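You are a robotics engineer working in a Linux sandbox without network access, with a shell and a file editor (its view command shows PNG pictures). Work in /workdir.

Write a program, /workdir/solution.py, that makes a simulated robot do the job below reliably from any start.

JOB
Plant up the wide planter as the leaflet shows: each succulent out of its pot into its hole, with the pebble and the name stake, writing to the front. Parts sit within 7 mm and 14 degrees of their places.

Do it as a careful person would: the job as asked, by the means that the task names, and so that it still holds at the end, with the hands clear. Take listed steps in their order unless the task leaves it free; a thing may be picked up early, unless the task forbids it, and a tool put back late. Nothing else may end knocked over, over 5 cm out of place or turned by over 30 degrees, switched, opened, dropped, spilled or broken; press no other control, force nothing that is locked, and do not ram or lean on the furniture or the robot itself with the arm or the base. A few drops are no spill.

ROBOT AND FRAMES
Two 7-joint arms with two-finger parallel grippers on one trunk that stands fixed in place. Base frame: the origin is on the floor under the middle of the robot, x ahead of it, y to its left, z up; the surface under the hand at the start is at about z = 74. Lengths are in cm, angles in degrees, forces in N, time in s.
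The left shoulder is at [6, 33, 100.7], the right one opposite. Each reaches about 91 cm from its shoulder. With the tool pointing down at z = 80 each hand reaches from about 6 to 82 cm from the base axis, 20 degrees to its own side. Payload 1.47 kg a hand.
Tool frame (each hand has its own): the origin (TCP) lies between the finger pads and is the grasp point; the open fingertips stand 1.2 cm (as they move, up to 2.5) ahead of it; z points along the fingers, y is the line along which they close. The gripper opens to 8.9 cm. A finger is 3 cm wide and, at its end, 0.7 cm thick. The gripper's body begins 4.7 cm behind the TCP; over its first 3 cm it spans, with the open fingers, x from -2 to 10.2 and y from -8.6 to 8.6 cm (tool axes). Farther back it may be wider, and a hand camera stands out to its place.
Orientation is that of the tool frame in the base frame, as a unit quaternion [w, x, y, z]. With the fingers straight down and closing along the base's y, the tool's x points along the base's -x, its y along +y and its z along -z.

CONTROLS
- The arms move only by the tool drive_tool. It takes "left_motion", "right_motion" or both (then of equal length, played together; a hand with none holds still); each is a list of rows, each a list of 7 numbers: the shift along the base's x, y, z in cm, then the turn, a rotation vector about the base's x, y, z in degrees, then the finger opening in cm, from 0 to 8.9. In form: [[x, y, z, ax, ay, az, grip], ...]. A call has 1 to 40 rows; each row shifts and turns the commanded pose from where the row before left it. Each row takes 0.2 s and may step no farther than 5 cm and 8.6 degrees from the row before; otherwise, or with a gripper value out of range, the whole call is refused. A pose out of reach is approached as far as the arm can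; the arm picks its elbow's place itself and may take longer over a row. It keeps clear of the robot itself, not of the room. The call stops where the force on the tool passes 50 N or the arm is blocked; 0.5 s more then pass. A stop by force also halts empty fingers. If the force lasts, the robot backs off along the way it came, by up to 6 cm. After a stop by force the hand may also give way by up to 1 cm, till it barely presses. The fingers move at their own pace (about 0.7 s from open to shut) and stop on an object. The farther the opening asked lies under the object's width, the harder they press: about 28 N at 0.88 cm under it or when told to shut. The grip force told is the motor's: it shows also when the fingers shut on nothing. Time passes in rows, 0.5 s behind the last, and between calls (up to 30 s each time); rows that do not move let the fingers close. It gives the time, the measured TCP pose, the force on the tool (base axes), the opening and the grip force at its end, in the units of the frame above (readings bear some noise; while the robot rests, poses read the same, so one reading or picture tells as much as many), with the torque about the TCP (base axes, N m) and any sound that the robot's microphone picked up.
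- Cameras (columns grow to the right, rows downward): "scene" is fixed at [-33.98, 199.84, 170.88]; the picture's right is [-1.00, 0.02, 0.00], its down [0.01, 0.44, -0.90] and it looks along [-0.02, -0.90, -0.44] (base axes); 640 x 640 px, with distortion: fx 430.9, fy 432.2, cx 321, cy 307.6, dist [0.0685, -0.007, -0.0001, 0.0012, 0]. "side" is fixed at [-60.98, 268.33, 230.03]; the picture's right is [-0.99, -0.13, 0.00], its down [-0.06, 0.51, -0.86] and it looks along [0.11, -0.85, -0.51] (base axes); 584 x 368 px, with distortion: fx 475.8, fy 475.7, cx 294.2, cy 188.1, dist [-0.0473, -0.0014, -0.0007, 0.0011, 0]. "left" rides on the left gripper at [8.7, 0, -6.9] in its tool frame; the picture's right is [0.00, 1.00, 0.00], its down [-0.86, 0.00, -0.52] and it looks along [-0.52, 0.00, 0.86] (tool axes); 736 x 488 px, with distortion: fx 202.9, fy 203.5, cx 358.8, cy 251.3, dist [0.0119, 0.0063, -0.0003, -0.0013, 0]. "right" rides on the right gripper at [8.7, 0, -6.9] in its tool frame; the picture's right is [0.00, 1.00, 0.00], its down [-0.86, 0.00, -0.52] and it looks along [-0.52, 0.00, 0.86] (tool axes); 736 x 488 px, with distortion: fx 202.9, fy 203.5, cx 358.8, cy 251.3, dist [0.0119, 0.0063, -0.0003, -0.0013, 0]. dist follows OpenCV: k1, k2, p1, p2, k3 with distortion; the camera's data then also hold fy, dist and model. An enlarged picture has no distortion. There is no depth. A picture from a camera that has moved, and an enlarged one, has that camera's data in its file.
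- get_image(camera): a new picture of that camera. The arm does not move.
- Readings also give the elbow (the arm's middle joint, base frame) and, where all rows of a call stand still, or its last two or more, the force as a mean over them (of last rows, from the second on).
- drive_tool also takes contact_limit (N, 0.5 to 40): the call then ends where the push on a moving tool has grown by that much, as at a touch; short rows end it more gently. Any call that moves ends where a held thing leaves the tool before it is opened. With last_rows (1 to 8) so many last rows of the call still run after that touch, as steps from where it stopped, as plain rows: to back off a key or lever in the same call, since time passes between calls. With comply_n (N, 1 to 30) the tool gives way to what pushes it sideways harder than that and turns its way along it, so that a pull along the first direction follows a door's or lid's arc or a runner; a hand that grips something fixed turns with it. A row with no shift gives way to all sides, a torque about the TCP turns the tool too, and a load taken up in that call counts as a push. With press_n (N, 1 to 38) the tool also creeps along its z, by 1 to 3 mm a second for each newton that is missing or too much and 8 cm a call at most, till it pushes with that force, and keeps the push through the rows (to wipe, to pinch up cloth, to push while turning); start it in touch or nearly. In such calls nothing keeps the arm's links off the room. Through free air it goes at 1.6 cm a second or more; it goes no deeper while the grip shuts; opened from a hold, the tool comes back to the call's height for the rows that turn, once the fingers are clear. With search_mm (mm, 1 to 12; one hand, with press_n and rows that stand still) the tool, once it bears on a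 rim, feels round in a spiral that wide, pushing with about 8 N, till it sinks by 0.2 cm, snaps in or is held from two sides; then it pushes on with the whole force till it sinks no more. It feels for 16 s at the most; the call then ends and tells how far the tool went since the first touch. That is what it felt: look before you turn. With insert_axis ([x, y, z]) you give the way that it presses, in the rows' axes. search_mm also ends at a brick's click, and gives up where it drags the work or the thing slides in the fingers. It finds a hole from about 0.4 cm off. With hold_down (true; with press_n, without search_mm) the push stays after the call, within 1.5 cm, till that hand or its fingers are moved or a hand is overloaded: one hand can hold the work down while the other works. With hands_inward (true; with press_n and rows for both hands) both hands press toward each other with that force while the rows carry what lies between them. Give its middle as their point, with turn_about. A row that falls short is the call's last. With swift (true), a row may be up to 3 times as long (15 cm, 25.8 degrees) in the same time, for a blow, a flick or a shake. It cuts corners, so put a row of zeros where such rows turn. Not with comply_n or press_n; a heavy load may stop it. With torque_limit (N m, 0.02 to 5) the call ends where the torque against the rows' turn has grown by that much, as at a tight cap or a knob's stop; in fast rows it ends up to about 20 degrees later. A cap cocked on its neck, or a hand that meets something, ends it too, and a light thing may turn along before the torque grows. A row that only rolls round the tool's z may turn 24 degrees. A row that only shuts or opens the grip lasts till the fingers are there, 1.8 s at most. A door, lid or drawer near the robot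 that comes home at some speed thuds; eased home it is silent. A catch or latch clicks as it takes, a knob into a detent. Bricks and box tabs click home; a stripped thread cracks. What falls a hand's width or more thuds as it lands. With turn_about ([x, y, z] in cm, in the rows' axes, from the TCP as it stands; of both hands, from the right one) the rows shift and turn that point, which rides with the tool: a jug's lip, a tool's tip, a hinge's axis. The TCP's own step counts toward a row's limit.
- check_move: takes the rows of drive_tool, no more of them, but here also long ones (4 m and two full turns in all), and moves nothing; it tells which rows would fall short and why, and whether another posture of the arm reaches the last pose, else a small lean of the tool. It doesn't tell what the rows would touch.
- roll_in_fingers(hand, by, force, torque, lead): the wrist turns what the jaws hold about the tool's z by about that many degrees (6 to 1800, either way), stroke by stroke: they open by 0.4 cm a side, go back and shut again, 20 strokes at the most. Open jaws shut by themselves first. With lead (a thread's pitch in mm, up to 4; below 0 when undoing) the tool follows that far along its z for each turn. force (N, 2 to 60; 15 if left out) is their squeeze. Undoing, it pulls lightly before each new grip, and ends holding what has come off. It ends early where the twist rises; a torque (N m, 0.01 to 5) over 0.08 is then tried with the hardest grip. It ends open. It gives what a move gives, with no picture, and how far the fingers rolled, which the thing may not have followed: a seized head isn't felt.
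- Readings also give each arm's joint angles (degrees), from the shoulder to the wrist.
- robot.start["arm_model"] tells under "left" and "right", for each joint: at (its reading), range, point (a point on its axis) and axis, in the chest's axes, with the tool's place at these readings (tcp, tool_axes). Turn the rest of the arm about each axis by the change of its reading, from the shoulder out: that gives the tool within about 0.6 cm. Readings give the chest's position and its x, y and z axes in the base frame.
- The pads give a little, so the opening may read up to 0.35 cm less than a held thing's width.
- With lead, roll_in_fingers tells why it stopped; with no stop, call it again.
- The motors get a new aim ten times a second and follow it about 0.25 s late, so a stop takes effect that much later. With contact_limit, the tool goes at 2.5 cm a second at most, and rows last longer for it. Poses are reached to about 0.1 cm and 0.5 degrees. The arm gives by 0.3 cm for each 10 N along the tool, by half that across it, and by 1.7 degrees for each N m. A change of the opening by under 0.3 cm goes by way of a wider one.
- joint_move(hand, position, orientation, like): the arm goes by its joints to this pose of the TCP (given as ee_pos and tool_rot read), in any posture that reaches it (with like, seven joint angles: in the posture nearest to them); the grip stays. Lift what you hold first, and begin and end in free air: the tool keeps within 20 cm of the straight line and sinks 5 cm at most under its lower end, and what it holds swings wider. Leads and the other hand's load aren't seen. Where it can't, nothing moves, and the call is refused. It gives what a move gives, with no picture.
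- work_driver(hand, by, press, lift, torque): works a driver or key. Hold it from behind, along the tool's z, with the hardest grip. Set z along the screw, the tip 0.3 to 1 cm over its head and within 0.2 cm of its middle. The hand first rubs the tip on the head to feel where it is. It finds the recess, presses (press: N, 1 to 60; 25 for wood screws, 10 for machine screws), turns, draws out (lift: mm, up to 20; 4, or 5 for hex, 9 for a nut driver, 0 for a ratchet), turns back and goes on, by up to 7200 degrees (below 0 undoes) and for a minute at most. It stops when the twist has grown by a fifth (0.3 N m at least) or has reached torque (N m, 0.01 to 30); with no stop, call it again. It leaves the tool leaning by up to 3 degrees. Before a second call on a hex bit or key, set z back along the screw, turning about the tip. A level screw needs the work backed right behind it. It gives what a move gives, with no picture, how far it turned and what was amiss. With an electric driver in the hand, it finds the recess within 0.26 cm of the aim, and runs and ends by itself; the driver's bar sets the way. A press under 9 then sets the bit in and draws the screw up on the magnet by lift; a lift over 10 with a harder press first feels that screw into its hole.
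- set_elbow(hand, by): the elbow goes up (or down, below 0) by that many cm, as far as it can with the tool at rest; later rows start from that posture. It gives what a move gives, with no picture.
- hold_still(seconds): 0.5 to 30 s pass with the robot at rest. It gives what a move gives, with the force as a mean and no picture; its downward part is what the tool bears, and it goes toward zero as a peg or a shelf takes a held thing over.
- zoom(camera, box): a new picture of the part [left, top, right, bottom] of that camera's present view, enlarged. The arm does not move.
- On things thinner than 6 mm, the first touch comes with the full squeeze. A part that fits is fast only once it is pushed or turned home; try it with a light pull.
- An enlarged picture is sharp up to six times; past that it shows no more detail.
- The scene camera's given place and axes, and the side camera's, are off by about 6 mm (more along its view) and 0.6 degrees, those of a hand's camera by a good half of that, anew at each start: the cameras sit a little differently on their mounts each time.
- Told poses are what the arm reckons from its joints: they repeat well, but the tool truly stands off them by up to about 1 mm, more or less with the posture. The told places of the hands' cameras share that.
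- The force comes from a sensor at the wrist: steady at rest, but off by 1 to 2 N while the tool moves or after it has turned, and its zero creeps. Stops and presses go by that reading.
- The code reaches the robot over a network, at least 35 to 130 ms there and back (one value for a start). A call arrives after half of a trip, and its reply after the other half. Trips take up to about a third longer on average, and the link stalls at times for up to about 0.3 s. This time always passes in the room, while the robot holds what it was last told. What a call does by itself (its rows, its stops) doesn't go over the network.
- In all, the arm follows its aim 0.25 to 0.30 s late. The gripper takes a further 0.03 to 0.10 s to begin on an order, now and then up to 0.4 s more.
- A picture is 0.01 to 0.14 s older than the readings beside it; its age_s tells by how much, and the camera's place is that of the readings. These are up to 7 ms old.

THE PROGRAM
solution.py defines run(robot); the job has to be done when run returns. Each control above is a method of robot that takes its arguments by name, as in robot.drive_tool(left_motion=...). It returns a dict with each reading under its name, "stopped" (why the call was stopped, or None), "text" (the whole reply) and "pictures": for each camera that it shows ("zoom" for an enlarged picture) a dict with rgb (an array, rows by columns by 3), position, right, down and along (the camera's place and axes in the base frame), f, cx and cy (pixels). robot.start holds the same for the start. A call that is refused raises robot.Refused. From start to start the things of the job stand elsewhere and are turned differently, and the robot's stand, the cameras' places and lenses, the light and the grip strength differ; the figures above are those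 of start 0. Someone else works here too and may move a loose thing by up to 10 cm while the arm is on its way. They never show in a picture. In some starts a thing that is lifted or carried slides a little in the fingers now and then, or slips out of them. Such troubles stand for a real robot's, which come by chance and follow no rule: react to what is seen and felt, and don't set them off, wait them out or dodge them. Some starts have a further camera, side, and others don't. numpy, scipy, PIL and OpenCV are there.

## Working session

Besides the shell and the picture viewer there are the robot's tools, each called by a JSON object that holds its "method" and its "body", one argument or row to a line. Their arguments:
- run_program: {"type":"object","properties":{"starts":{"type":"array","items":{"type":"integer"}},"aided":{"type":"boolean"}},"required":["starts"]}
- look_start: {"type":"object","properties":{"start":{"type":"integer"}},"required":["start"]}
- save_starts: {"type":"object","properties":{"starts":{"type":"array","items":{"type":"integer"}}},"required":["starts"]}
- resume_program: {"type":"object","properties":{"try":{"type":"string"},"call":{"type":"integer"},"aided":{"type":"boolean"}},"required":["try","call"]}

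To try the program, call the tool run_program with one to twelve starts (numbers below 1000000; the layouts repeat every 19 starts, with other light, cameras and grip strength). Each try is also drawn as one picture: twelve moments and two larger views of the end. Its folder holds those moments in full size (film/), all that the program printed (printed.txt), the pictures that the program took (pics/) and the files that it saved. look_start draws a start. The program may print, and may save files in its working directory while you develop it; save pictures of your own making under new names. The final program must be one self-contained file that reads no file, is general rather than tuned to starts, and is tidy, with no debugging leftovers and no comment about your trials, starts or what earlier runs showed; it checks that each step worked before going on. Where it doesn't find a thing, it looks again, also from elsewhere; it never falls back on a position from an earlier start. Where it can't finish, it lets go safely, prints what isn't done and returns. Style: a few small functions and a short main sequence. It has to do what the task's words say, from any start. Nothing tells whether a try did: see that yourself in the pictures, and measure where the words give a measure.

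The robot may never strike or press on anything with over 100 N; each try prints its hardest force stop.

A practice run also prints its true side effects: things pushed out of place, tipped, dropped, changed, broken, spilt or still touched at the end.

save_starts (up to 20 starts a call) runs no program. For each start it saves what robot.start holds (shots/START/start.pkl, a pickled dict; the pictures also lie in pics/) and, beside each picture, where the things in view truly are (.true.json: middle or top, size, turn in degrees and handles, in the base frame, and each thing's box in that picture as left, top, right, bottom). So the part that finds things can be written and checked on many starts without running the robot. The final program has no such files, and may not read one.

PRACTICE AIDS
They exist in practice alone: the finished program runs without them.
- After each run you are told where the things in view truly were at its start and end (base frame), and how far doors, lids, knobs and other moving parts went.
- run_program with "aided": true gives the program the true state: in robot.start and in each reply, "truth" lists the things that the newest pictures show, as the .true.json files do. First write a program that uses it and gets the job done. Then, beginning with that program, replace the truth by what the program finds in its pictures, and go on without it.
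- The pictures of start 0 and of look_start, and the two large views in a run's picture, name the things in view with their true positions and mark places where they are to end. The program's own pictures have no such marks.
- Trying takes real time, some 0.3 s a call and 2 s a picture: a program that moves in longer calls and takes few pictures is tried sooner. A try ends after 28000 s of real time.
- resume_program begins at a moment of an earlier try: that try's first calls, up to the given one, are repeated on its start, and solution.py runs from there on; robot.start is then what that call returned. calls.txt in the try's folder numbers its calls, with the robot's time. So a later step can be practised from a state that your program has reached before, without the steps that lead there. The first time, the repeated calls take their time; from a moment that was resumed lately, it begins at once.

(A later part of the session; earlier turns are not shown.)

```bash
cd /workdir; sed -n 148,400p /tmp/all.txt | grep -v "nursery pot" | sed 's/\[[0-9.]*, [0-9.]*, [0-9.]*\] \(-\?[0-9]*\.0 [0-9]\)/\1/' | cut -c1-130 | tr -s ' '
```

```text
== 9 [50.14, 9.38, 101.17] [21.26, -58.11, 106.86] [-0.001, 0.0, 1.0, 0.0] [-0.01, 0.0, 100.71] ['scene', 'right', 'left', 'side']
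 white ghost plant [74.0, 20.7, 79.4] -90.0 0 [75.2, 83.6] 
 coppertone sedum [82.3, 22.8, 78.2] 51.0 0 [74.0, 82.4] 
 purple aeonium [56.6, 20.1, 78.2] -156.0 0 [74.0, 82.3] 
 dwarf aloe [62.1, 28.1, 78.6] 42.0 0 [74.0, 83.2] 
 pink echeveria [53.0, -44.4, 76.3] 85.0 80 [73.0, 79.5] 
 blue chalk senecio [67.8, -59.0, 78.5] -83.0 0 [74.0, 83.0] 
 golden sedum [54.7, -51.4, 76.1] -7.0 85 [73.3, 78.8] 
 name stake [65.2, -49.5, 79.7] -90.0 3 [74.9, 84.5] 
 river pebble [65.0, -43.0, 76.0] -90.0 0 [74.9, 77.1] 
 four-pot board [69.5, 16.0, 75.1] -90.0 0 [74.0, 76.3] 
 wide planter [69.5, -11.5, 77.9] -90.0 0 [74.0, 81.9] 
== 10 [50.04, 5.03, 102.76] [43.9, -37.53, 107.74] [0.001, 0.0, 1.0, 0.0] [-0.01, 0.01, 100.69] ['scene', 'right', 'left', 'side']
 white ghost plant [64.9, 25.0, 79.4] -92.0 0 [75.2, 83.6] 
 coppertone sedum [64.9, 15.9, 79.4] -92.0 0 [75.2, 83.6] 
 purple aeonium [48.4, 17.4, 78.2] -16.0 0 [74.0, 82.3] 
 dwarf aloe [58.7, 34.4, 78.6] -141.0 0 [74.0, 83.2] 
 pink echeveria [45.9, -35.2, 78.2] -86.0 0 [74.0, 82.3] 
 blue chalk senecio [72.5, -42.5, 78.5] 167.0 0 [74.0, 83.0] 
 golden sedum [54.6, -52.7, 78.2] -24.0 0 [74.0, 82.4] 
 name stake [55.2, -44.5, 79.7] -90.0 3 [74.9, 84.5] 
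 river pebble [55.0, -38.0, 76.0] -90.0 0 [74.9, 77.1] 
 wide planter [59.5, -6.5, 77.9] -90.0 0 [74.0, 81.9] 
 four-pot board [60.3, 20.5, 75.1] -92.0 0 [74.0, 76.3] 
== 11 [38.05, 57.06, 109.14] [41.43, -20.49, 108.23] [0.0, 0.0, 1.0, 0.001] [0.01, -0.0, 100.7] ['scene', 'right', 'left', 'side']
 white ghost plant [69.0, 25.1, 79.4] -91.0 0 [75.2, 83.6] 
 coppertone sedum [69.1, 16.0, 79.4] -91.0 0 [75.2, 83.6] 
 purple aeonium [64.5, 35.3, 78.2] 170.0 0 [74.0, 82.3] 
 dwarf aloe [60.0, 9.3, 79.0] -73.0 18 [73.8, 84.2] 
 pink echeveria [51.0, -32.1, 78.2] -109.0 0 [74.0, 82.3] 
 blue chalk senecio [50.1, -40.9, 78.5] 7.0 0 [74.0, 83.0] 
 golden sedum [60.6, -22.4, 78.6] 1.0 32 [73.8, 83.3] 
 name stake [60.2, -44.5, 79.7] -90.0 3 [74.9, 84.5] 
 river pebble [58.6, -36.4, 76.0] 96.0 0 [74.9, 77.1] 
 wide planter [64.5, -6.5, 77.9] -90.0 0 [74.0, 81.9] 
 three-pot board [64.5, -36.5, 75.7] -90.0 0 [74.0, 77.5] 
== 12 [44.92, 11.01, 102.64] [24.3, -55.96, 109.74] [-0.001, 0.001, 1.0, 0.0] [0.0, -0.02, 100.68] ['scene', 'right', 'left', 'sid
 white ghost plant [74.0, 30.7, 79.4] -90.0 0 [75.2, 83.6] 
 coppertone sedum [69.9, 39.8, 78.2] 0.0 0 [74.0, 82.4] 
 purple aeonium [56.4, 24.9, 78.2] 122.0 0 [74.0, 82.3] 
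 dwarf aloe [65.0, 21.5, 79.8] -90.0 0 [75.2, 84.4] 
 pink echeveria [65.0, -48.1, 78.2] -165.0 0 [74.0, 82.3] 
 blue chalk senecio [78.6, -40.2, 79.4] 116.0 0 [74.9, 83.9] 
 golden sedum [56.5, -30.6, 78.2] 167.0 0 [74.0, 82.4] 
 name stake [65.5, -39.3, 79.7] -90.0 3 [74.9, 84.5] 
 river pebble [65.3, -32.8, 76.0] -90.0 0 [74.9, 77.1] 
 wide planter [69.5, -1.5, 77.9] -90.0 0 [74.0, 81.9] 
 four-pot board [69.5, 26.0, 75.1] -90.0 0 [74.0, 76.3] 
== 13 [34.99, 17.7, 110.39] [48.13, -11.79, 104.88] [0.001, 0.0, 1.0, -0.001] [-0.0, 0.0, 100.71] ['scene', 'right', 'left', 'side
 white ghost plant [63.9, 40.8, 79.4] -90.0 0 [75.2, 83.6] 
 coppertone sedum [71.0, 35.4, 78.2] 165.0 0 [74.0, 82.4] 
 purple aeonium [55.1, 52.1, 76.3] 172.0 84 [73.3, 79.4] 
 dwarf aloe [46.9, 35.7, 78.6] 129.0 0 [74.0, 83.2] 
 pink echeveria [43.0, -32.5, 76.3] 80.0 80 [73.0, 79.5] 
 blue chalk senecio [61.9, -37.1, 78.5] -56.0 0 [74.0, 83.0] 
 golden sedum [46.7, -14.0, 78.2] 78.0 0 [74.0, 82.4] 
 name stake [55.2, -29.5, 79.7] -90.0 3 [74.9, 84.5] 
 river pebble [53.1, -24.5, 76.0] 174.0 0 [74.9, 77.1] 
 three-pot board [59.5, -21.5, 75.7] -90.0 0 [74.0, 77.5] 
 wide planter [59.5, 8.5, 77.9] -90.0 0 [74.0, 81.9] 
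== 14 [45.52, 8.36, 103.08] [23.38, -56.68, 108.67] [0.0, 0.0, 1.0, 0.0] [-0.01, 0.0, 100.68] ['scene', 'right', 'left', 'side'] 2
 white ghost plant [74.0, 25.7, 79.4] -90.0 0 [75.2, 83.6] 
 coppertone sedum [57.9, 28.2, 78.2] -18.0 0 [74.0, 82.4] 
 purple aeonium [68.7, 32.9, 78.2] 1.0 0 [74.0, 82.3] 
 dwarf aloe [67.1, 9.8, 78.6] -89.0 0 [74.0, 83.2] 
 pink echeveria [79.2, -45.7, 79.1] -134.0 0 [74.9, 83.2] 
 blue chalk senecio [58.3, -24.9, 78.5] -78.0 0 [74.0, 83.0] 
 golden sedum [56.8, -47.4, 78.2] 70.0 0 [74.0, 82.4] 
 name stake [66.1, -44.0, 79.7] -89.0 3 [74.9, 84.5] 
 river pebble [65.7, -37.5, 76.0] -89.0 0 [74.9, 77.1] 
 wide planter [69.5, -6.5, 77.9] -90.0 0 [74.0, 81.9] 
 four-pot board [69.5, 21.0, 75.1] -90.0 0 [74.0, 76.3] 
== 15 [34.83, 60.73, 106.9] [37.42, -11.63, 110.5] [-0.001, -0.001, 1.0, -0.001] [0.01, 0.0, 100.7] ['scene', 'right', 'left', 'si
 white ghost plant [74.0, 40.7, 79.4] -90.0 0 [75.2, 83.6] 
 coppertone sedum [82.7, 34.4, 78.2] -147.0 0 [74.0, 82.4] 
 purple aeonium [55.1, 30.7, 78.2] 69.0 0 [74.0, 82.3] 
 dwarf aloe [65.0, 31.5, 79.8] -90.0 0 [75.2, 84.4] 
 pink echeveria [57.6, -30.7, 78.2] -64.0 0 [74.0, 82.3] 
 blue chalk senecio [72.3, -36.2, 78.5] 119.0 0 [74.0, 83.0] 
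 golden sedum [54.3, -19.1, 76.2] 171.0 86 [73.6, 78.8] 
 name stake [65.2, -29.5, 79.7] -90.0 3 [74.9, 84.5] 
 river pebble [65.0, -23.0, 76.0] -90.0 0 [74.9, 77.1] 
== 16 [37.56, 10.86, 109.05] [42.31, -18.77, 106.26] [-0.001, 0.001, 1.0, 0.001] [0.0, -0.0, 100.68] ['scene', 'right', 'left', 's
 white ghost plant [69.0, 35.7, 79.4] -90.0 0 [75.2, 83.6] 
 coppertone sedum [50.1, 37.0, 78.2] 25.0 0 [74.0, 82.4] 
 purple aeonium [51.0, 21.5, 78.2] -83.0 0 [74.0, 82.3] 
 dwarf aloe [59.8, 44.8, 78.6] -163.0 0 [74.0, 83.2] 
 pink echeveria [47.9, -42.7, 76.4] -72.0 85 [73.3, 79.4] 
 blue chalk senecio [62.7, -42.0, 78.5] 178.0 0 [74.0, 83.0] 
 golden sedum [53.0, -16.4, 78.2] -116.0 0 [74.0, 82.4] 
 name stake [59.7, -33.6, 79.7] -93.0 3 [74.9, 84.5] 
 river pebble [59.8, -27.1, 76.0] -93.0 0 [74.9, 77.1] 
 three-pot board [64.3, -25.8, 75.7] -93.0 0 [74.0, 77.5] 
 wide planter [64.5, 3.5, 77.9] -90.0 0 [74.0, 81.9] 
== 17 [41.9, 19.65, 106.56] [46.01, -23.78, 100.47] [0.0, 0.0, 1.0, 0.0] [-0.01, -0.01, 100.7] ['scene', 'right', 'left', 'side'] 
 white ghost plant [69.5, 35.9, 79.4] -88.0 0 [75.2, 83.6] 
 coppertone sedum [59.4, 45.1, 78.2] 20.0 0 [74.0, 82.4] 
 purple aeonium [50.0, 32.1, 78.2] 93.0 0 [74.0, 82.3] 
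 dwarf aloe [50.8, 22.0, 78.6] -105.0 0 [74.0, 83.2] 
 pink echeveria [50.3, -31.3, 78.2] 20.0 0 [74.0, 82.3] 
 blue chalk senecio [53.6, -40.9, 78.5] -27.0 0 [74.0, 83.0] 
 golden sedum [52.6, -16.9, 78.2] -88.0 0 [74.0, 82.4] 
 name stake [60.2, -34.5, 79.7] -90.0 3 [74.9, 84.5] 
 river pebble [60.0, -28.0, 76.0] -90.0 0 [74.9, 77.1] 
 three-pot board [64.5, -26.5, 75.7] -90.0 0 [74.0, 77.5] 
 wide planter [64.5, 3.5, 77.9] -90.0 0 [74.0, 81.9] 
== 18 [38.27, 8.07, 109.53] [38.18, -26.18, 108.84] [0.0, 0.001, 1.0, -0.001] [0.0, 0.0, 100.7] ['scene', 'right', 'left', 'side']
 white ghost plant [64.0, 25.7, 79.4] -90.0 0 [75.2, 83.6] 
 coppertone sedum [72.9, 20.2, 78.2] -96.0 0 [74.0, 82.4] 
 purple aeonium [56.2, 34.1, 78.2] 162.0 0 [74.0, 82.3] 
 dwarf aloe [48.0, 16.5, 78.6] 145.0 0 [74.0, 83.2] 
 pink echeveria [72.2, -42.7, 78.2] 165.0 0 [74.0, 82.3] 
 blue chalk senecio [72.8, -26.7, 78.5] 74.0 0 [74.0, 83.0] 
 golden sedum [63.0, -46.3, 79.1] -24.0 0 [74.9, 83.3] 
 name stake [55.2, -44.5, 79.7] -90.0 3 [74.9, 84.5] 
 river pebble [55.0, -38.0, 76.0] -90.0 0 [74.9, 77.1] 
 wide planter [59.5, -6.5, 77.9] -90.0 0 [74.0, 81.9] 
 three-pot board [59.5, -36.5, 75.7] -90.0 0 [74.0, 77.5] 
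```

```bash
cd /workdir; mkdir -p w; cat > w/mont.py <<'E'
import sys,cv2,numpy as np
# usage: mont.py out cols width [rot] files...
out,cols,width=sys.argv[1],int(sys.argv[2]),int(sys.argv[3])
fs=sys.argv[4:]
rot=False
if fs[0]=='rot': rot=True; fs=fs[1:]
ims=[]
for f in fs:
    im=cv2.imread(f)
    if rot: im=im[::-1,::-1].copy()
    s=width/im.shape[1]
    im=cv2.resize(im,(width,int(im.shape[0]*s)),interpolation=cv2.INTER_AREA if s<1 else cv2.INTER_CUBIC)
    cv2.putText(im,'/'.join(f.split('/')[-3:]).replace('/pics','').replace('.png',''),(3,12),0,0.4,(0,255,255),1)
    ims.append(im)
h=max(i.shape[0] for i in ims)
rows=(len(ims)+cols-1)//cols
M=np.zeros((rows*h,cols*width,3),np.uint8)
for k,im in enumerate(ims):
    M[k//cols*h:k//cols*h+im.shape[0],k%cols*width:(k%cols+1)*width]=im
cv2.imwrite(out,M)
E
python3 w/mont.py /tmp/m.png 2 736 rot shots/{1,5,11}/pics/000_{left,right}.png
```

```text
(no output)
```

View /tmp/m.png

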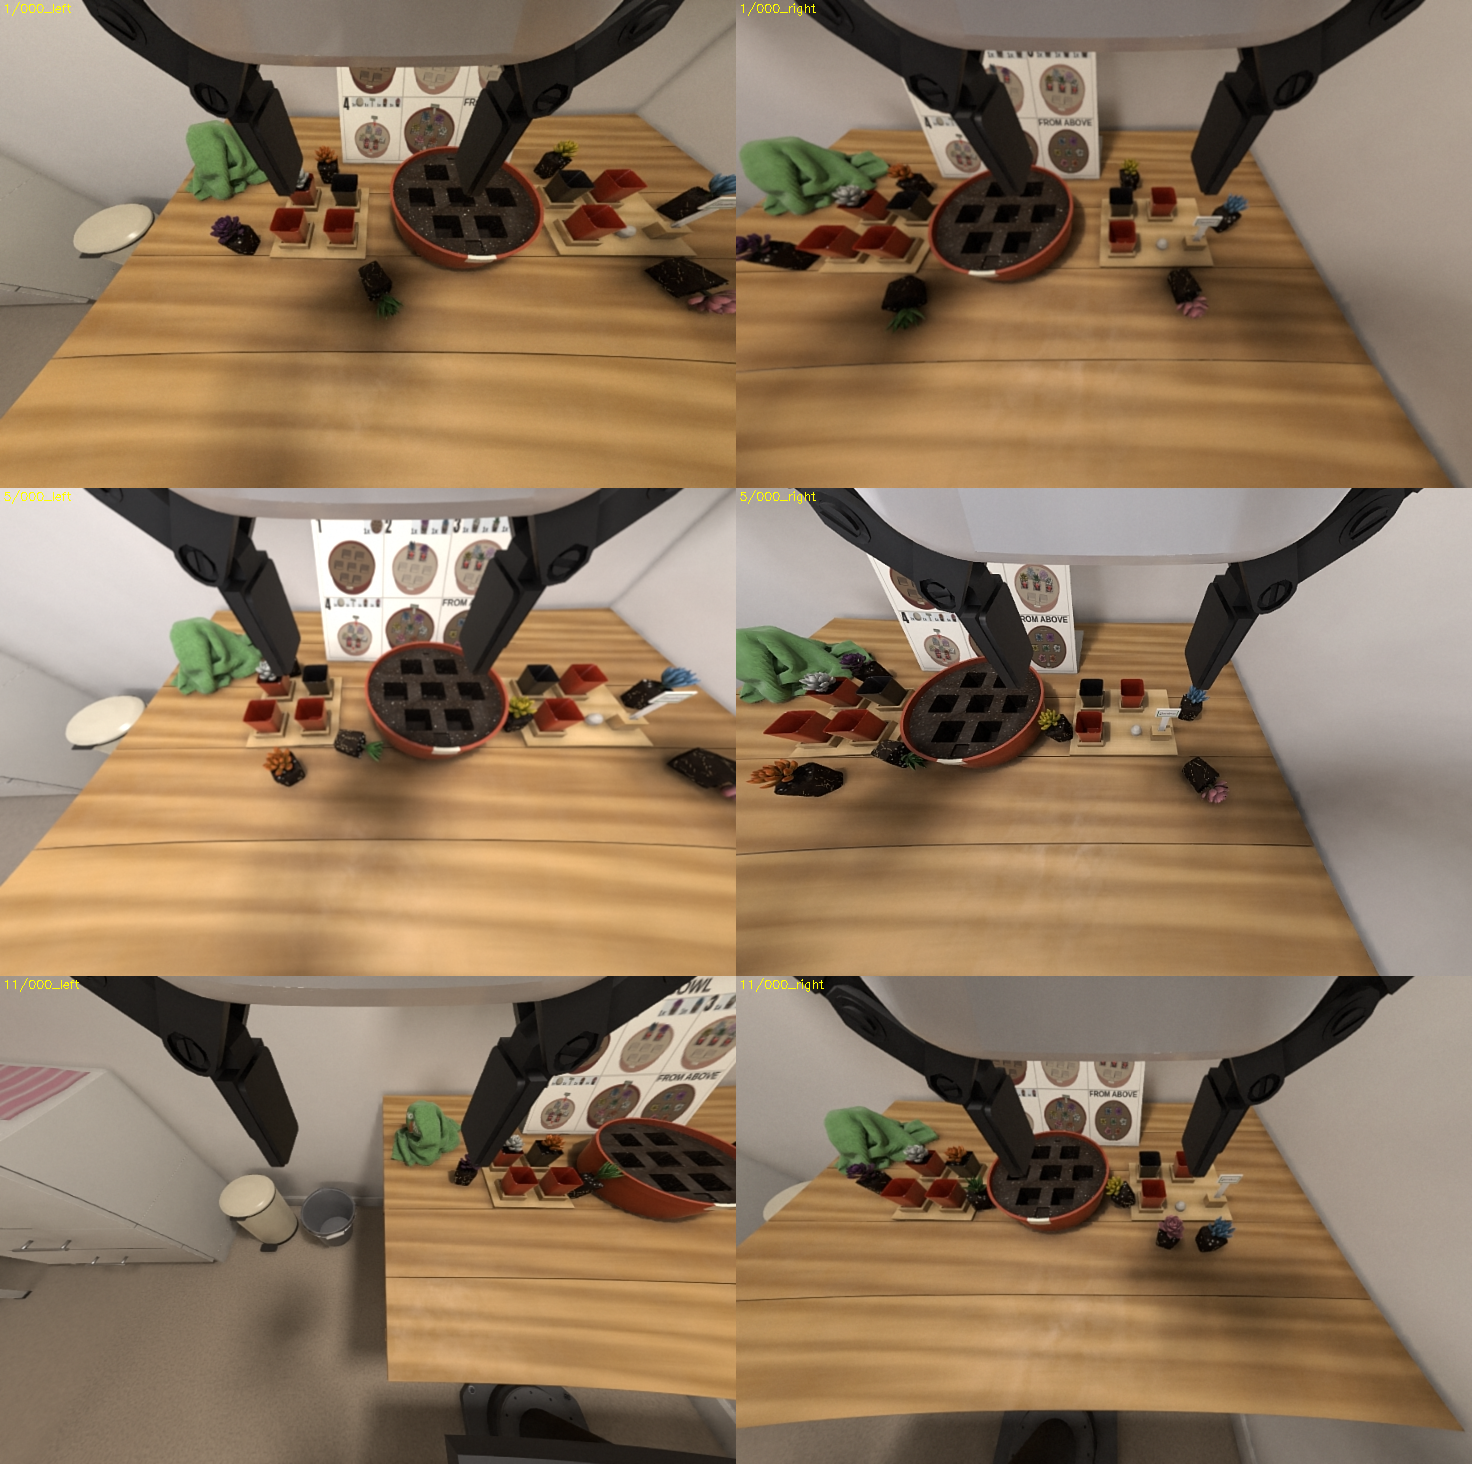

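```bash
cd /workdir; cat > w/base.py <<'E'
import numpy as np, cv2, json, pickle
from scipy.spatial.transform import Rotation as Rot
DOWN = np.diag([-1., 1., -1.])
def rz(a): return Rot.from_euler('z', a, degrees=True).as_matrix()
def ry(a): return Rot.from_euler('y', a, degrees=True).as_matrix()
def rx(a): return Rot.from_euler('x', a, degrees=True).as_matrix()
class Rig:
    def __init__(s, robot):
        s.r = robot; s.last = robot.start
        s.grip = {h: min(8.9, robot.start[h + '_opening']) for h in ('left', 'right')}
    def pose(s, h):
        q = s.last[h + '_tool_rot']
        return np.array(s.last[h + '_ee_pos']), Rot.from_quat([*q[1:], q[0]]).as_matrix()
    def move(s, h, p=None, R=None, grip=None, step=4.5, ang=8, **kw):
        p0, R0 = s.pose(h)
        d = np.zeros(3) if p is None else np.array(p) - p0
        w = np.zeros(3) if R is None else Rot.from_matrix(R @ R0.T).as_rotvec(degrees=True)
        if grip is not None: s.grip[h] = grip
        n = int(max(1, np.ceil(np.linalg.norm(d) / step), np.ceil(np.linalg.norm(w) / ang)))
        rows = [[*map(float, d / n), *map(float, w / n), s.grip[h]]] * n
        while rows:
            s.last = s.r.drive_tool(**{h + '_motion': rows[:40]}, **kw); rows = rows[40:]
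            if s.last['stopped']: print('STOP', s.last['stopped']); break
        return s.last
E
cat w/base.py > solution.py; cat >> solution.py <<'E'
def run(robot):
    g = Rig(robot)
    T = {t['name']: t for t in robot.start['truth']} if isinstance(robot.start['truth'], list) else robot.start['truth']
    print(robot.start['truth'])
    c = np.array(T['wide planter']['centre'])
    r = g.move('left', [c[0] - 3, c[1], 103], ry(-40) @ DOWN)
    print(r['text']); print(r.keys(), r['pictures'].keys())
    r = robot.get_image(camera='left'); print(r['text'], r.keys())
    r = robot.zoom(camera='left', box=[230, 130, 490, 390]); print(r['text'], {k: (v if k != 'rgb' else v.shape) for k, v in r['pictures']['zoom'].items()})
    for b in ([250,150,370,270],[350,150,470,270],[250,250,370,370],[350,250,470,370]):
        r = robot.zoom(camera='left', box=b); print(r['text'], {k: (v if k != 'rgb' else v.shape) for k, v in r['pictures']['zoom'].items()})
    r = g.move('left', [c[0]+3.9, c[1], 97], ry(31) @ DOWN)
    print(r['text'])
    r = robot.get_image(camera='left')
    r = robot.zoom(camera='left', box=[230, 120, 490, 380])
    r = robot.zoom(camera='left', box=[0, 0, 736, 488]);print(r['text'], {k: (v if k != 'rgb' else v.shape) for k, v in r['pictures']['zoom'].items()})
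    r = robot.zoom(camera='scene', box=[0, 220, 200, 380])
E
```

```text
(no output)
```

{"method": "run_program", "body": {
  "starts": [0],
  "aided": true
}}

```text
start 0: the program ran to its end; ended at 4 s after 12 calls; force stops 0; side effects: none; picture: runs/002_start0/film.png
truly, at the start (base frame, cm): white ghost plant middle [64.2, 24.8, 79.4], turned -89.0 degrees; coppertone sedum middle [45.3, 19.5, 78.2], turned -105.0 degrees; purple aeonium middle [45.6, 11.9, 78.2], turned -94.0 degrees; dwarf aloe middle [72.9, 19.7, 78.6], turned 90.0 degrees; pink echeveria middle [43.6, -40.2, 76.4], turned -83.0 degrees; blue chalk senecio middle [63.9, -38.6, 79.7], turned -90.0 degrees; golden sedum middle [60.5, -46.1, 79.1], turned 161.0 degrees; name stake middle [55.2, -44.5, 79.7], turned -90.0 degrees; river pebble middle [55.0, -38.0, 76.0], turned -90.0 degrees; golden sedum nursery pot middle [55.0, -29.5, 77.8], turned -90.0 degrees; blue chalk senecio nursery pot middle [64.0, -38.5, 77.8], turned -90.0 degrees; three-pot board middle [59.5, -36.5, 75.7], turned -90.0 degrees; pink echeveria nursery pot middle [64.0, -29.5, 77.8], turned -90.0 degrees; dwarf aloe nursery pot middle [55.4, 15.5, 77.8], turned -89.0 degrees; wide planter middle [59.5, -6.5, 77.9], turned -90.0 degrees; purple aeonium nursery pot middle [55.3, 24.5, 77.8], turned -89.0 degrees
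truly, at the end (base frame, cm): white ghost plant middle [64.2, 24.8, 79.4], turned -89.0 degrees; coppertone sedum middle [45.3, 19.5, 78.2], turned -105.0 degrees; purple aeonium middle [45.6, 11.9, 78.2], turned -94.0 degrees; dwarf aloe middle [72.9, 19.7, 78.6], turned 90.0 degrees; pink echeveria middle [43.6, -40.2, 76.4], turned -83.0 degrees; blue chalk senecio middle [63.9, -38.6, 79.7], turned -90.0 degrees; golden sedum middle [60.5, -46.1, 79.1], turned 161.0 degrees; name stake middle [55.2, -44.5, 79.7], turned -90.0 degrees; river pebble middle [55.0, -38.0, 76.0], turned -90.0 degrees; wide planter middle [59.5, -6.5, 77.9], turned -90.0 degrees; golden sedum nursery pot middle [55.0, -29.5, 77.8], turned -90.0 degrees; blue chalk senecio nursery pot middle [64.0, -38.5, 77.8], turned -90.0 degrees; three-pot board middle [59.5, -36.5, 75.7], turned -90.0 degrees; planting leaflet middle [86.8, -3.4, 87.3], turned -90.0 degrees; coppertone sedum nursery pot middle [64.4, 15.7, 77.8], turned -89.0 degrees; dwarf aloe nursery pot middle [55.4, 15.5, 77.8], turned -89.0 degrees
ong': array([ 0.9468,  0.0033, -0.3218]), 'f': 383.0, 'cx': 365.0, 'cy': 226.9, 'age_s': 0.127, 'rgb': (486, 736, 3)}
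4.08 times; it has an f, cx and cy of its own {'position': array([ 45.41,  -6.56, 102.71]), 'right': array([-3.8e-03,  1.0e+00, -9.0e-04]), 'down': array([0.3217, 0.002 , 0.9469]), 'along': array([ 0.9469,  0.0033, -0.3217]), 'f': 827.2, 'cx': 565.5, 'cy': 410.2, 'age_s': 0.12, 'rgb': (486, 736, 3)}
4.08 times; it has an f, cx and cy of its own {'position': array([ 45.41,  -6.56, 102.71]), 'right': array([-0.0038,  1.    , -0.001 ]), 'down': array([0.3216, 0.0021, 0.9469]), 'along': array([ 0.9469,  0.0033, -0.3216]), 'f': 827.2, 'cx': 159.7, 'cy': 410.2, 'age_s': 0.113, 'rgb': (486, 736, 3)}
4.08 times; it has an f, cx and cy of its own {'position': array([ 45.41,  -6.56, 102.71]), 'right': array([-0.0038,  1.    , -0.001 ]), 'down': array([0.3215, 0.0021, 0.9469]), 'along': array([ 0.9469,  0.0033, -0.3215]), 'f': 828.3, 'cx': 565.8, 'cy': 5.1, 'age_s': 0.107, 'rgb': (486, 736, 3)}
4.08 times; it has an f, cx and cy of its own {'position': array([ 45.42,  -6.55, 102.72]), 'right': array([-0.0039,  1.    , -0.001 ]), 'down': array([0.3215, 0.0021, 0.9469]), 'along': array([ 0.9469,  0.0033, -0.3215]), 'f': 828.3, 'cx': 159.3, 'cy': 5.1, 'age_s': 0.1, 'rgb': (486, 736, 3)}
time: 4.2
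left_ee_pos: [60.56, -6.53, 99.37]
left_tool_rot: [-0.015, 0.001, 1.0, 0.0]
left_force: [-0.3, -0.1, -0.5]
left_moment: [0.01, -0.04, 0.01]
left_opening: 8.87
left_finger_force: 0.0
left_joint angles: [31.1, 55.3, 15.8, 29.7, -12.0, 97.2, -141.1]
left_elbow: [28.3, 17.8, 113.2]
left hand out of reach, approached as far as the arm can: row 6 (row 6: the arm is stretched; short by 0.8 cm and 6.0 degrees)
right_ee_pos: [46.28, -44.3, 100.91]
right_tool_rot: [-0.001, -0.001, 1.0, 0.0]
right_force: [-0.4, -0.6, 0.0]
right_moment: [0.09, -0.07, 0.0]
right_opening: 8.87
right_finger_force: 0.1
right_joint angles: [-75.0, -19.6, 52.5, 121.4, 16.2, 71.6, 150.6]
right_elbow: [8.3, -25.29, 129.4]
left joints allow a turn about the tool's z of: [30.0, -320.0]
chest position: [0.03, -0.0, 100.7]
chest axes: [[1.0, 0.0, -0.0002], [0.0, 1.0, 0.0001], [0.0002, -0.0001, 1.0]]
1.03 times; it has an f, cx and cy of its own {'position': array([ 52.1 ,  -6.48, 106.76]), 'right': array([-1.e-03,  1.e+00, -4.e-04]), 'down': array([0.8689, 0.001 , 0.495 ]), 'along': array([ 4.950e-01,  2.000e-04, -8.689e-01]), 'f': 208.5, 'cx': 359.2, 'cy': 249.7, 'age_s': 0.119, 'rgb': (486, 736, 3)}
```

```bash
cd /workdir; ls -R runs/002_start0 | tr '\n' ' '; cat runs/002_start0/calls.txt; sed -n 2,30p runs/002_start0/printed.txt | cut -c1-700
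```

```text
runs/002_start0: calls.txt film film.png pics printed.txt solution.py  runs/002_start0/film: 00_0s.png 01_0s.png 02_0s.png 03_0s.png 04_0s.png 05_0s.png 06_4s.png 07_4s.png 08_4s.png 09_4s.png 10_4s.png 11_4s.png  runs/002_start0/pics: 000_left.json 000_left.png 000_right.json 000_right.png 000_scene.json 000_scene.png 000_side.json 000_side.png 002_left.json 002_left.png 003_zoom.json 003_zoom.png 004_zoom.json 004_zoom.png 005_zoom.json 005_zoom.png 006_zoom.json 006_zoom.png 007_zoom.json 007_zoom.png 009_left.json 009_left.png 010_zoom.json 010_zoom.png 011_zoom.json 011_zoom.png 012_zoom.json 012_zoom.png 1 2.0 s drive_tool
2 2.0 s get_image
3 2.1 s zoom
4 2.1 s zoom
5 2.2 s zoom
6 2.2 s zoom
7 2.3 s zoom
8 4.2 s drive_tool
9 4.2 s get_image
10 4.3 s zoom
11 4.3 s zoom
12 4.4 s zoom
time: 2.0
left_ee_pos: [56.48, -6.52, 102.96]
left_tool_rot: [0.343, -0.001, 0.939, 0.0]
left_force: [-0.2, 0.0, -0.6]
left_moment: [-0.02, -0.14, -0.01]
left_opening: 8.87
left_finger_force: 0.1
left_joint angles: [36.0, 13.3, 9.7, 102.1, -45.3, 43.4, -107.0]
left_elbow: [15.0, 25.39, 128.01]
right_ee_pos: [46.26, -44.3, 100.92]
right_tool_rot: [-0.001, -0.001, 1.0, 0.0]
right_force: [-0.5, 0.0, -0.4]
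right_moment: [0.01, -0.08, 0.0]
right_opening: 8.87
right_finger_force: 0.0
right_joint angles: [-75.0, -19.6, 52.5, 121.4, 16.2, 71.7, 150.6]
right_elbow: [8.3, -25.29, 129.4]
left joints allow a turn about the tool's z of: [70.0, -290.0]
chest position: [0.01, 0.01, 100.7]
chest axes: [[1.0, 0.0, 0.0], [0.0, 1.0, 0.0], [0.0, 0.0, 1.0]]
dict_keys(['stopped', 'text', 'time', 'left_ee_pos', 'left_tool_rot', 'left_force', 'left_moment', 'left_opening', 'left_finger_force', 'left_joint angles', 'left_elbow', 'right_ee_pos', 'right_tool_rot', 'right_force', 'right_moment', 'right_opening', 'right_finger_force', 'right_joint angles', 'right_elbow', "left joints allow a turn about the tool's z of", 'chest position', 'chest axes', 'truth', 'pictures']) dict_keys([])
taken dict_keys(['stopped', 'text', 'taken', 'truth', 'pictures'])
1.89 times; it has an f, cx and cy of its own {'position': array([ 45.41,  -6.56, 102.71]), 'right': array([-3.8e-03,  1.0e+00, -9.0e-04]), 'down': array([0.3218, 0.002 , 0.9468]), 'along': array([ 0.9468,  0.0033, -0.3218]), 'f': 383.0, 'cx': 365.0, 'cy': 226.9, 'age_s': 0.127, 'rgb': (486, 736, 3)}
4.08 times; it has an f, cx and cy of its own {'position': array([ 45.41,  -6.56, 102.71]), 'right': array([-3.8e-03,  1.0e+00, -9.0e-04]), 'down': array([0.3217, 0.002 , 0.9469]), 'along': array([ 0.9469,  0.0033, -0.3217]), 'f': 827.2, 'cx': 565.5, 'cy': 410.2, 'age_s': 0.12, 'rgb': (486, 736, 3)}
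4.08 times; it has an f, cx and cy of its own {'position': array([ 45.41,  -6.56, 102.71]), 'right': array([-0.0038,  1.    , -0.001 ]), 'down': array([0.3216, 0.0021, 0.9469]), 'along': array([ 0.9469,  0.0033, -0.3216]), 'f': 827.2, 'cx': 159.7, 'cy': 410.2, 'age_s': 0.113, 'rgb': (486, 736, 3)}
4.08 times; it has an f, cx and cy of its own {'position': array([ 45.41,  -6.56, 102.71]), 'right': array([-0.0038,  1.    , -0.001 ]), 'down': array([0.3215, 0.0021, 0.9469]), 'along': array([ 0.9469,  0.0033, -0.3215]), 'f': 828.3, 'cx': 565.8, 'cy': 5.1, 'age_s': 0.107, 'rgb': (486, 736, 3)}
4.08 times; it has an f, cx and cy of its own {'position': array([ 45.42,  -6.55, 102.72]), 'right': array([-0.0039,  1.    , -0.001 ]), 'down': array([0.3215, 0.0021, 0.9469]), 'along': array([ 0.9469,  0.0033, -0.3215]), 'f': 828.3, 'cx': 159.3, 'cy': 5.1, 'age_s': 0.1, 'rgb': (486, 736, 3)}
time: 4.2
left_ee_pos: [60.56, -6.53, 99.37]
```

View /workdir/runs/002_start0/film.png

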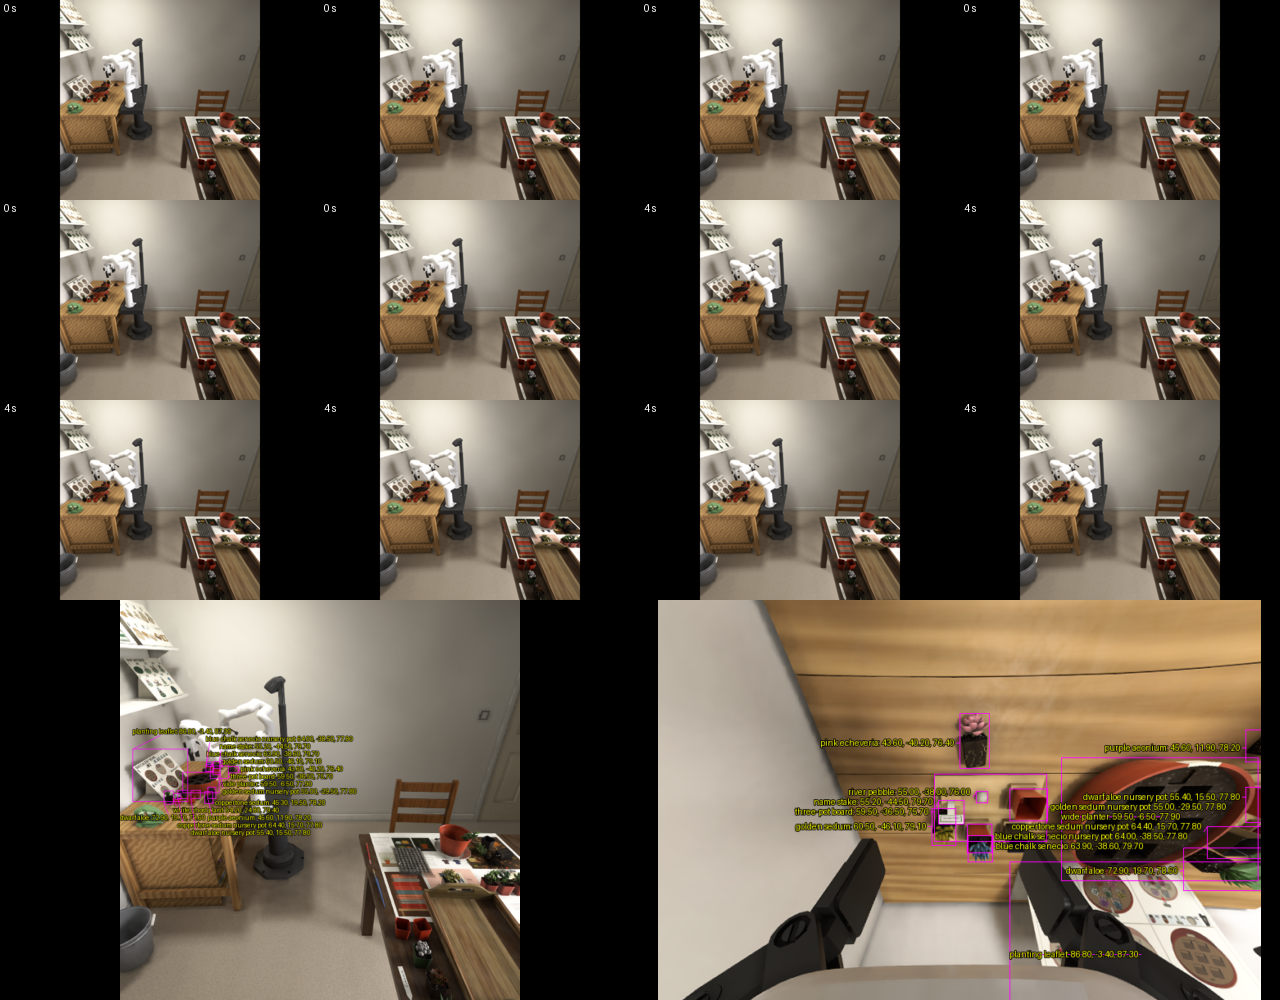

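```bash
cd /workdir; python3 w/mont.py /tmp/m.png 2 736 rot runs/002_start0/pics/{003_zoom,010_zoom,007_zoom,006_zoom,005_zoom,004_zoom}.png
```

```text
(no output)
```

View /tmp/m.png

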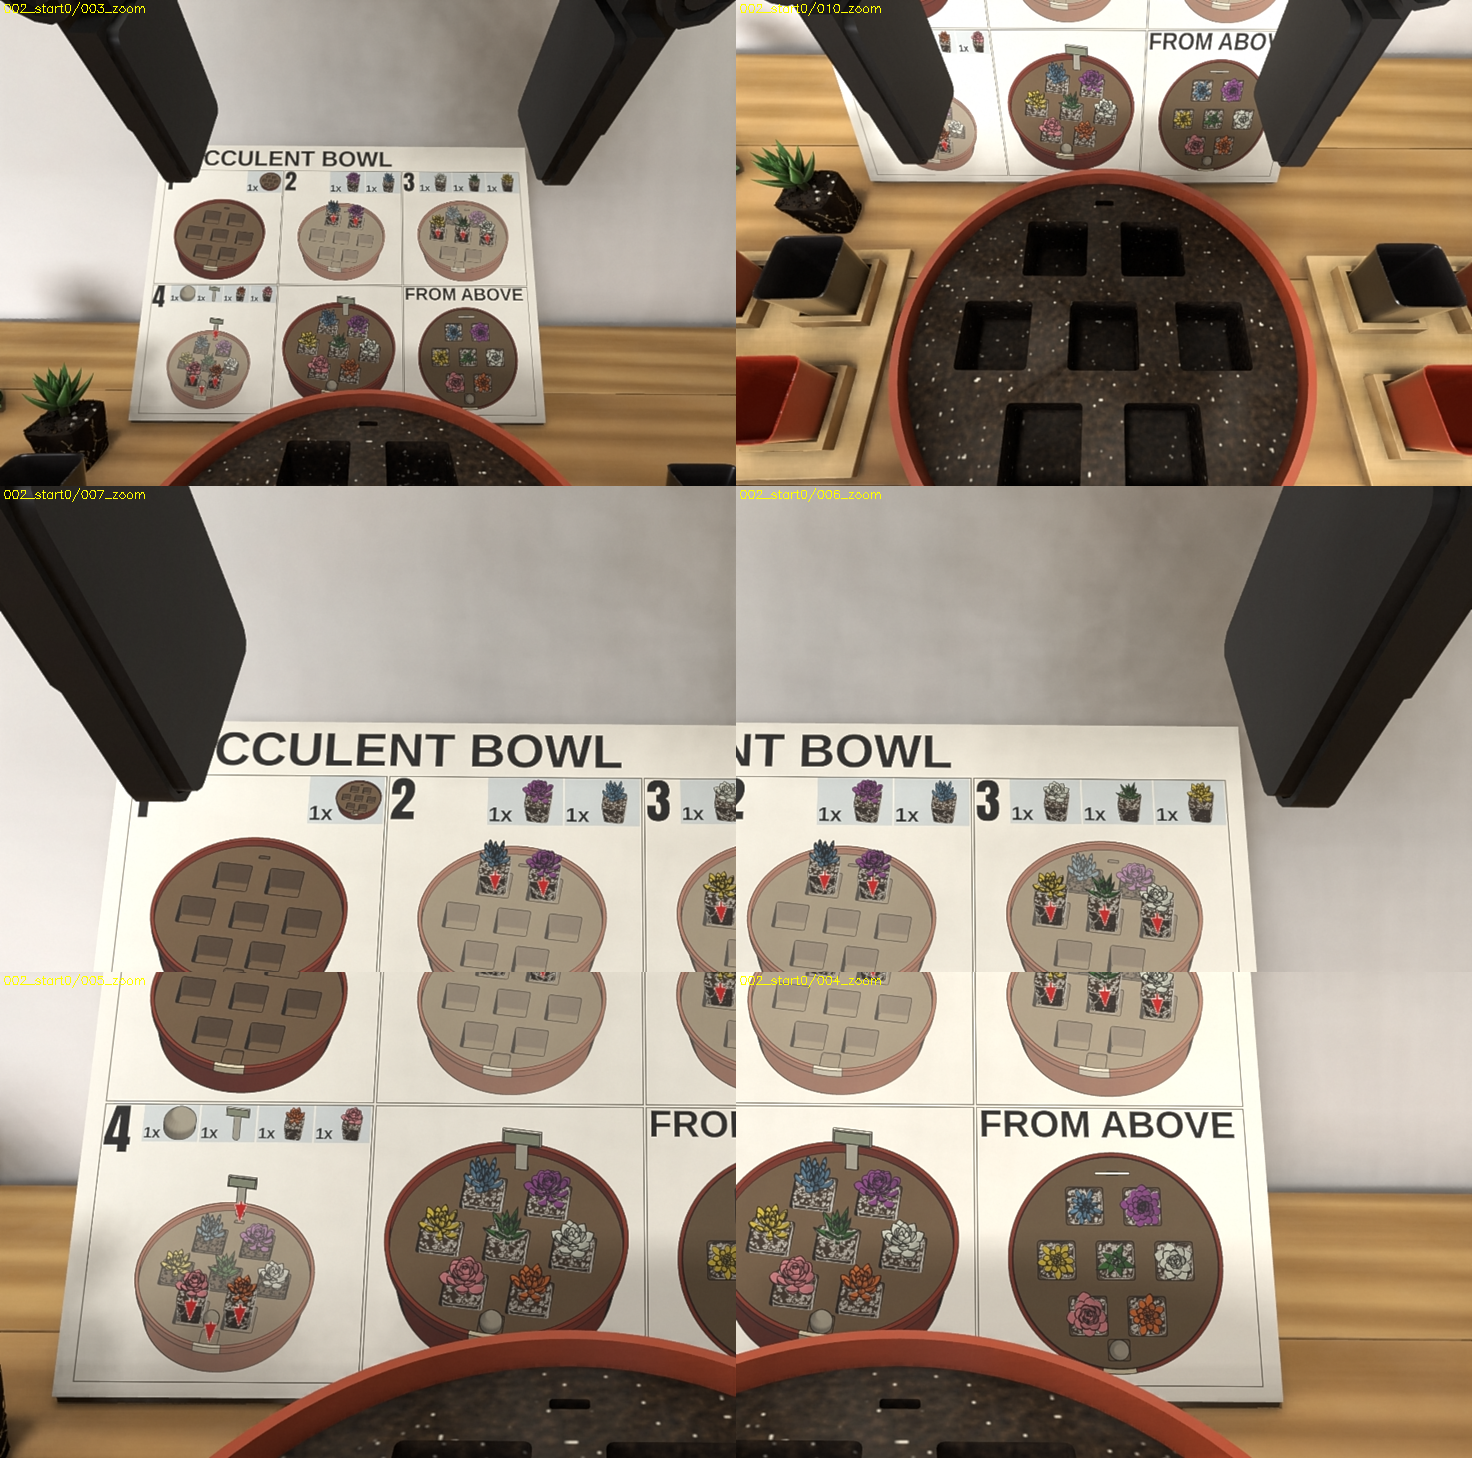

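```bash
cd /workdir; head -1 runs/002_start0/printed.txt | cut -c1-900; cat >> w/base.py <<'E'
    def truth(s, r=None):
        r = r or s.last
        return {t['name']: t for t in r['truth']}
    def zoom_at(s, h, P, half):
        p, R = s.pose(h)
        c0 = s.r.start['pictures'][h]
        q = s.r.start[h + '_tool_rot']; R0 = Rot.from_quat([*q[1:], q[0]]).as_matrix(); p0 = np.array(s.r.start[h + '_ee_pos'])
        C = R @ R0.T @ np.array([c0['right'], c0['down'], c0['along']]).T
        o = p + R @ R0.T @ (c0['position'] - p0)
        v = C.T @ (np.array(P) - o)
        u, w = c0['cx'] + c0['f'] * v[0] / v[2], c0['cy'] + c0['f'] * v[1] / v[2]
        hh = c0['f'] * half / v[2]
        box = [max(0, u - hh * 1.5), max(0, w - hh), min(736, u + hh * 1.5), min(488, w + hh)]
        return s.r.zoom(camera=h, box=[int(b) for b in box])
def short(t): return t['name'], t['centre'], t['yaw'], t['tilt'], t['foot_top_z']
E
cat w/base.py > solution.py; cat >> solution.py <<'E'
def run(robot):
    g = Rig(robot)
    T = g.truth()
    c = np.array(T['coppertone sedum']['centre'])
    g.move('left', [38, 16, 86], ry(-30) @ DOWN)
    g.zoom_at('left', [45.4, 15.7, 78], 6)
    s = np.array(T['name stake']['centre'])
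    g.move('right', [47, -42, 87], ry(-30) @ DOWN)
    g.zoom_at('right', [55, -42, 79.5], 6.5)
    g.move('right', [44, -40, 88], DOWN)
    g.zoom_at('right', T['pink echeveria']['centre'], 5)
    g.move('right', [55, -42, 92], rz(80)@DOWN)
    g.zoom_at('right', [55, -42, 79.5], 7)
    # probe the rosette
    c = np.array(T['coppertone sedum']['centre'])
    g.move('left', [38, 16, 92], DOWN)
    for yaw in (-15,):
        g.move('left', [c[0], c[1], 90], rz(yaw) @ DOWN, 6)
        for z in (85.0, 84.4, 83.8, 83.2, 82.6, 82.0):
            g.move('left', [c[0], c[1], z], rz(yaw) @ DOWN, 6)
            r = g.move('left', grip=0.5)
            r2 = g.zoom_at('left', [c[0], c[1], 80], 5)
            print(yaw, z, r['left_ee_pos'], r['left_opening'], r['left_finger_force'], r['left_force'], short(g.truth(r2)['coppertone sedum']))
            if z>82.1: r = g.move('left', grip=6)
    r = g.move('left', [c[0], c[1], 92])
    r2 = robot.get_image(camera='left')
    print(r['text'], short(g.truth(r2)['coppertone sedum']))
    r = g.move('left', [c[0], c[1], 82.0], contact_limit=3)
    r = g.move('left', grip=6)
    g.move('left', [c[0], c[1], 92])
    c = np.array(T['white ghost plant']['centre'])
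    g.move('left', [c[0], c[1], 92], DOWN)
    g.move('left', [c[0], c[1], 83.6], DOWN)
    r = g.move('left', grip=0.5)
    print(r['left_ee_pos'], r['left_opening'], r['left_finger_force'], r['left_force'])
    for z in (84, 84.5, 85.5, 87, 92):
        r = g.move('left', [c[0], c[1], z], DOWN, step=1)
        print(r['left_ee_pos'], r['left_opening'], r['left_finger_force'], r['left_force'])
    r2 = g.zoom_at('left', [c[0], c[1], 86], 8)
    print([short(t) for t in r2['truth'] if 'white' in t['name']])
E
```

```text
[{'name': 'white ghost plant', 'centre': [64.2, 24.8, 79.4], 'size': [4.7, 4.5, 8.4], 'yaw': -89.0, 'tilt': 0, 'foot_top_z': [75.2, 83.6]}, {'name': 'coppertone sedum', 'centre': [45.3, 19.5, 78.2], 'size': [4.4, 5.0, 8.4], 'yaw': -105.0, 'tilt': 0, 'foot_top_z': [74.0, 82.4]}, {'name': 'purple aeonium', 'centre': [45.6, 11.9, 78.2], 'size': [5.1, 5.2, 8.3], 'yaw': -94.0, 'tilt': 0, 'foot_top_z': [74.0, 82.3]}, {'name': 'dwarf aloe', 'centre': [72.9, 19.7, 78.6], 'size': [4.9, 4.3, 9.2], 'yaw': 90.0, 'tilt': 0, 'foot_top_z': [74.0, 83.2]}, {'name': 'pink echeveria', 'centre': [43.6, -40.2, 76.4], 'size': [5.0, 5.3, 8.3], 'yaw': -83.0, 'tilt': 85, 'foot_top_z': [73.3, 79.4]}, {'name': 'blue chalk senecio', 'centre': [63.9, -38.6, 79.7], 'size': [4.4, 4.5, 9.0], 'yaw': -90.0, 'tilt': 0, 'foot_top_z': [75.2, 84.2]}, {'name': 'golden sedum', 'centre': [60.5, -46.1, 79.1], 'size': [4.6, 4.5, 
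```

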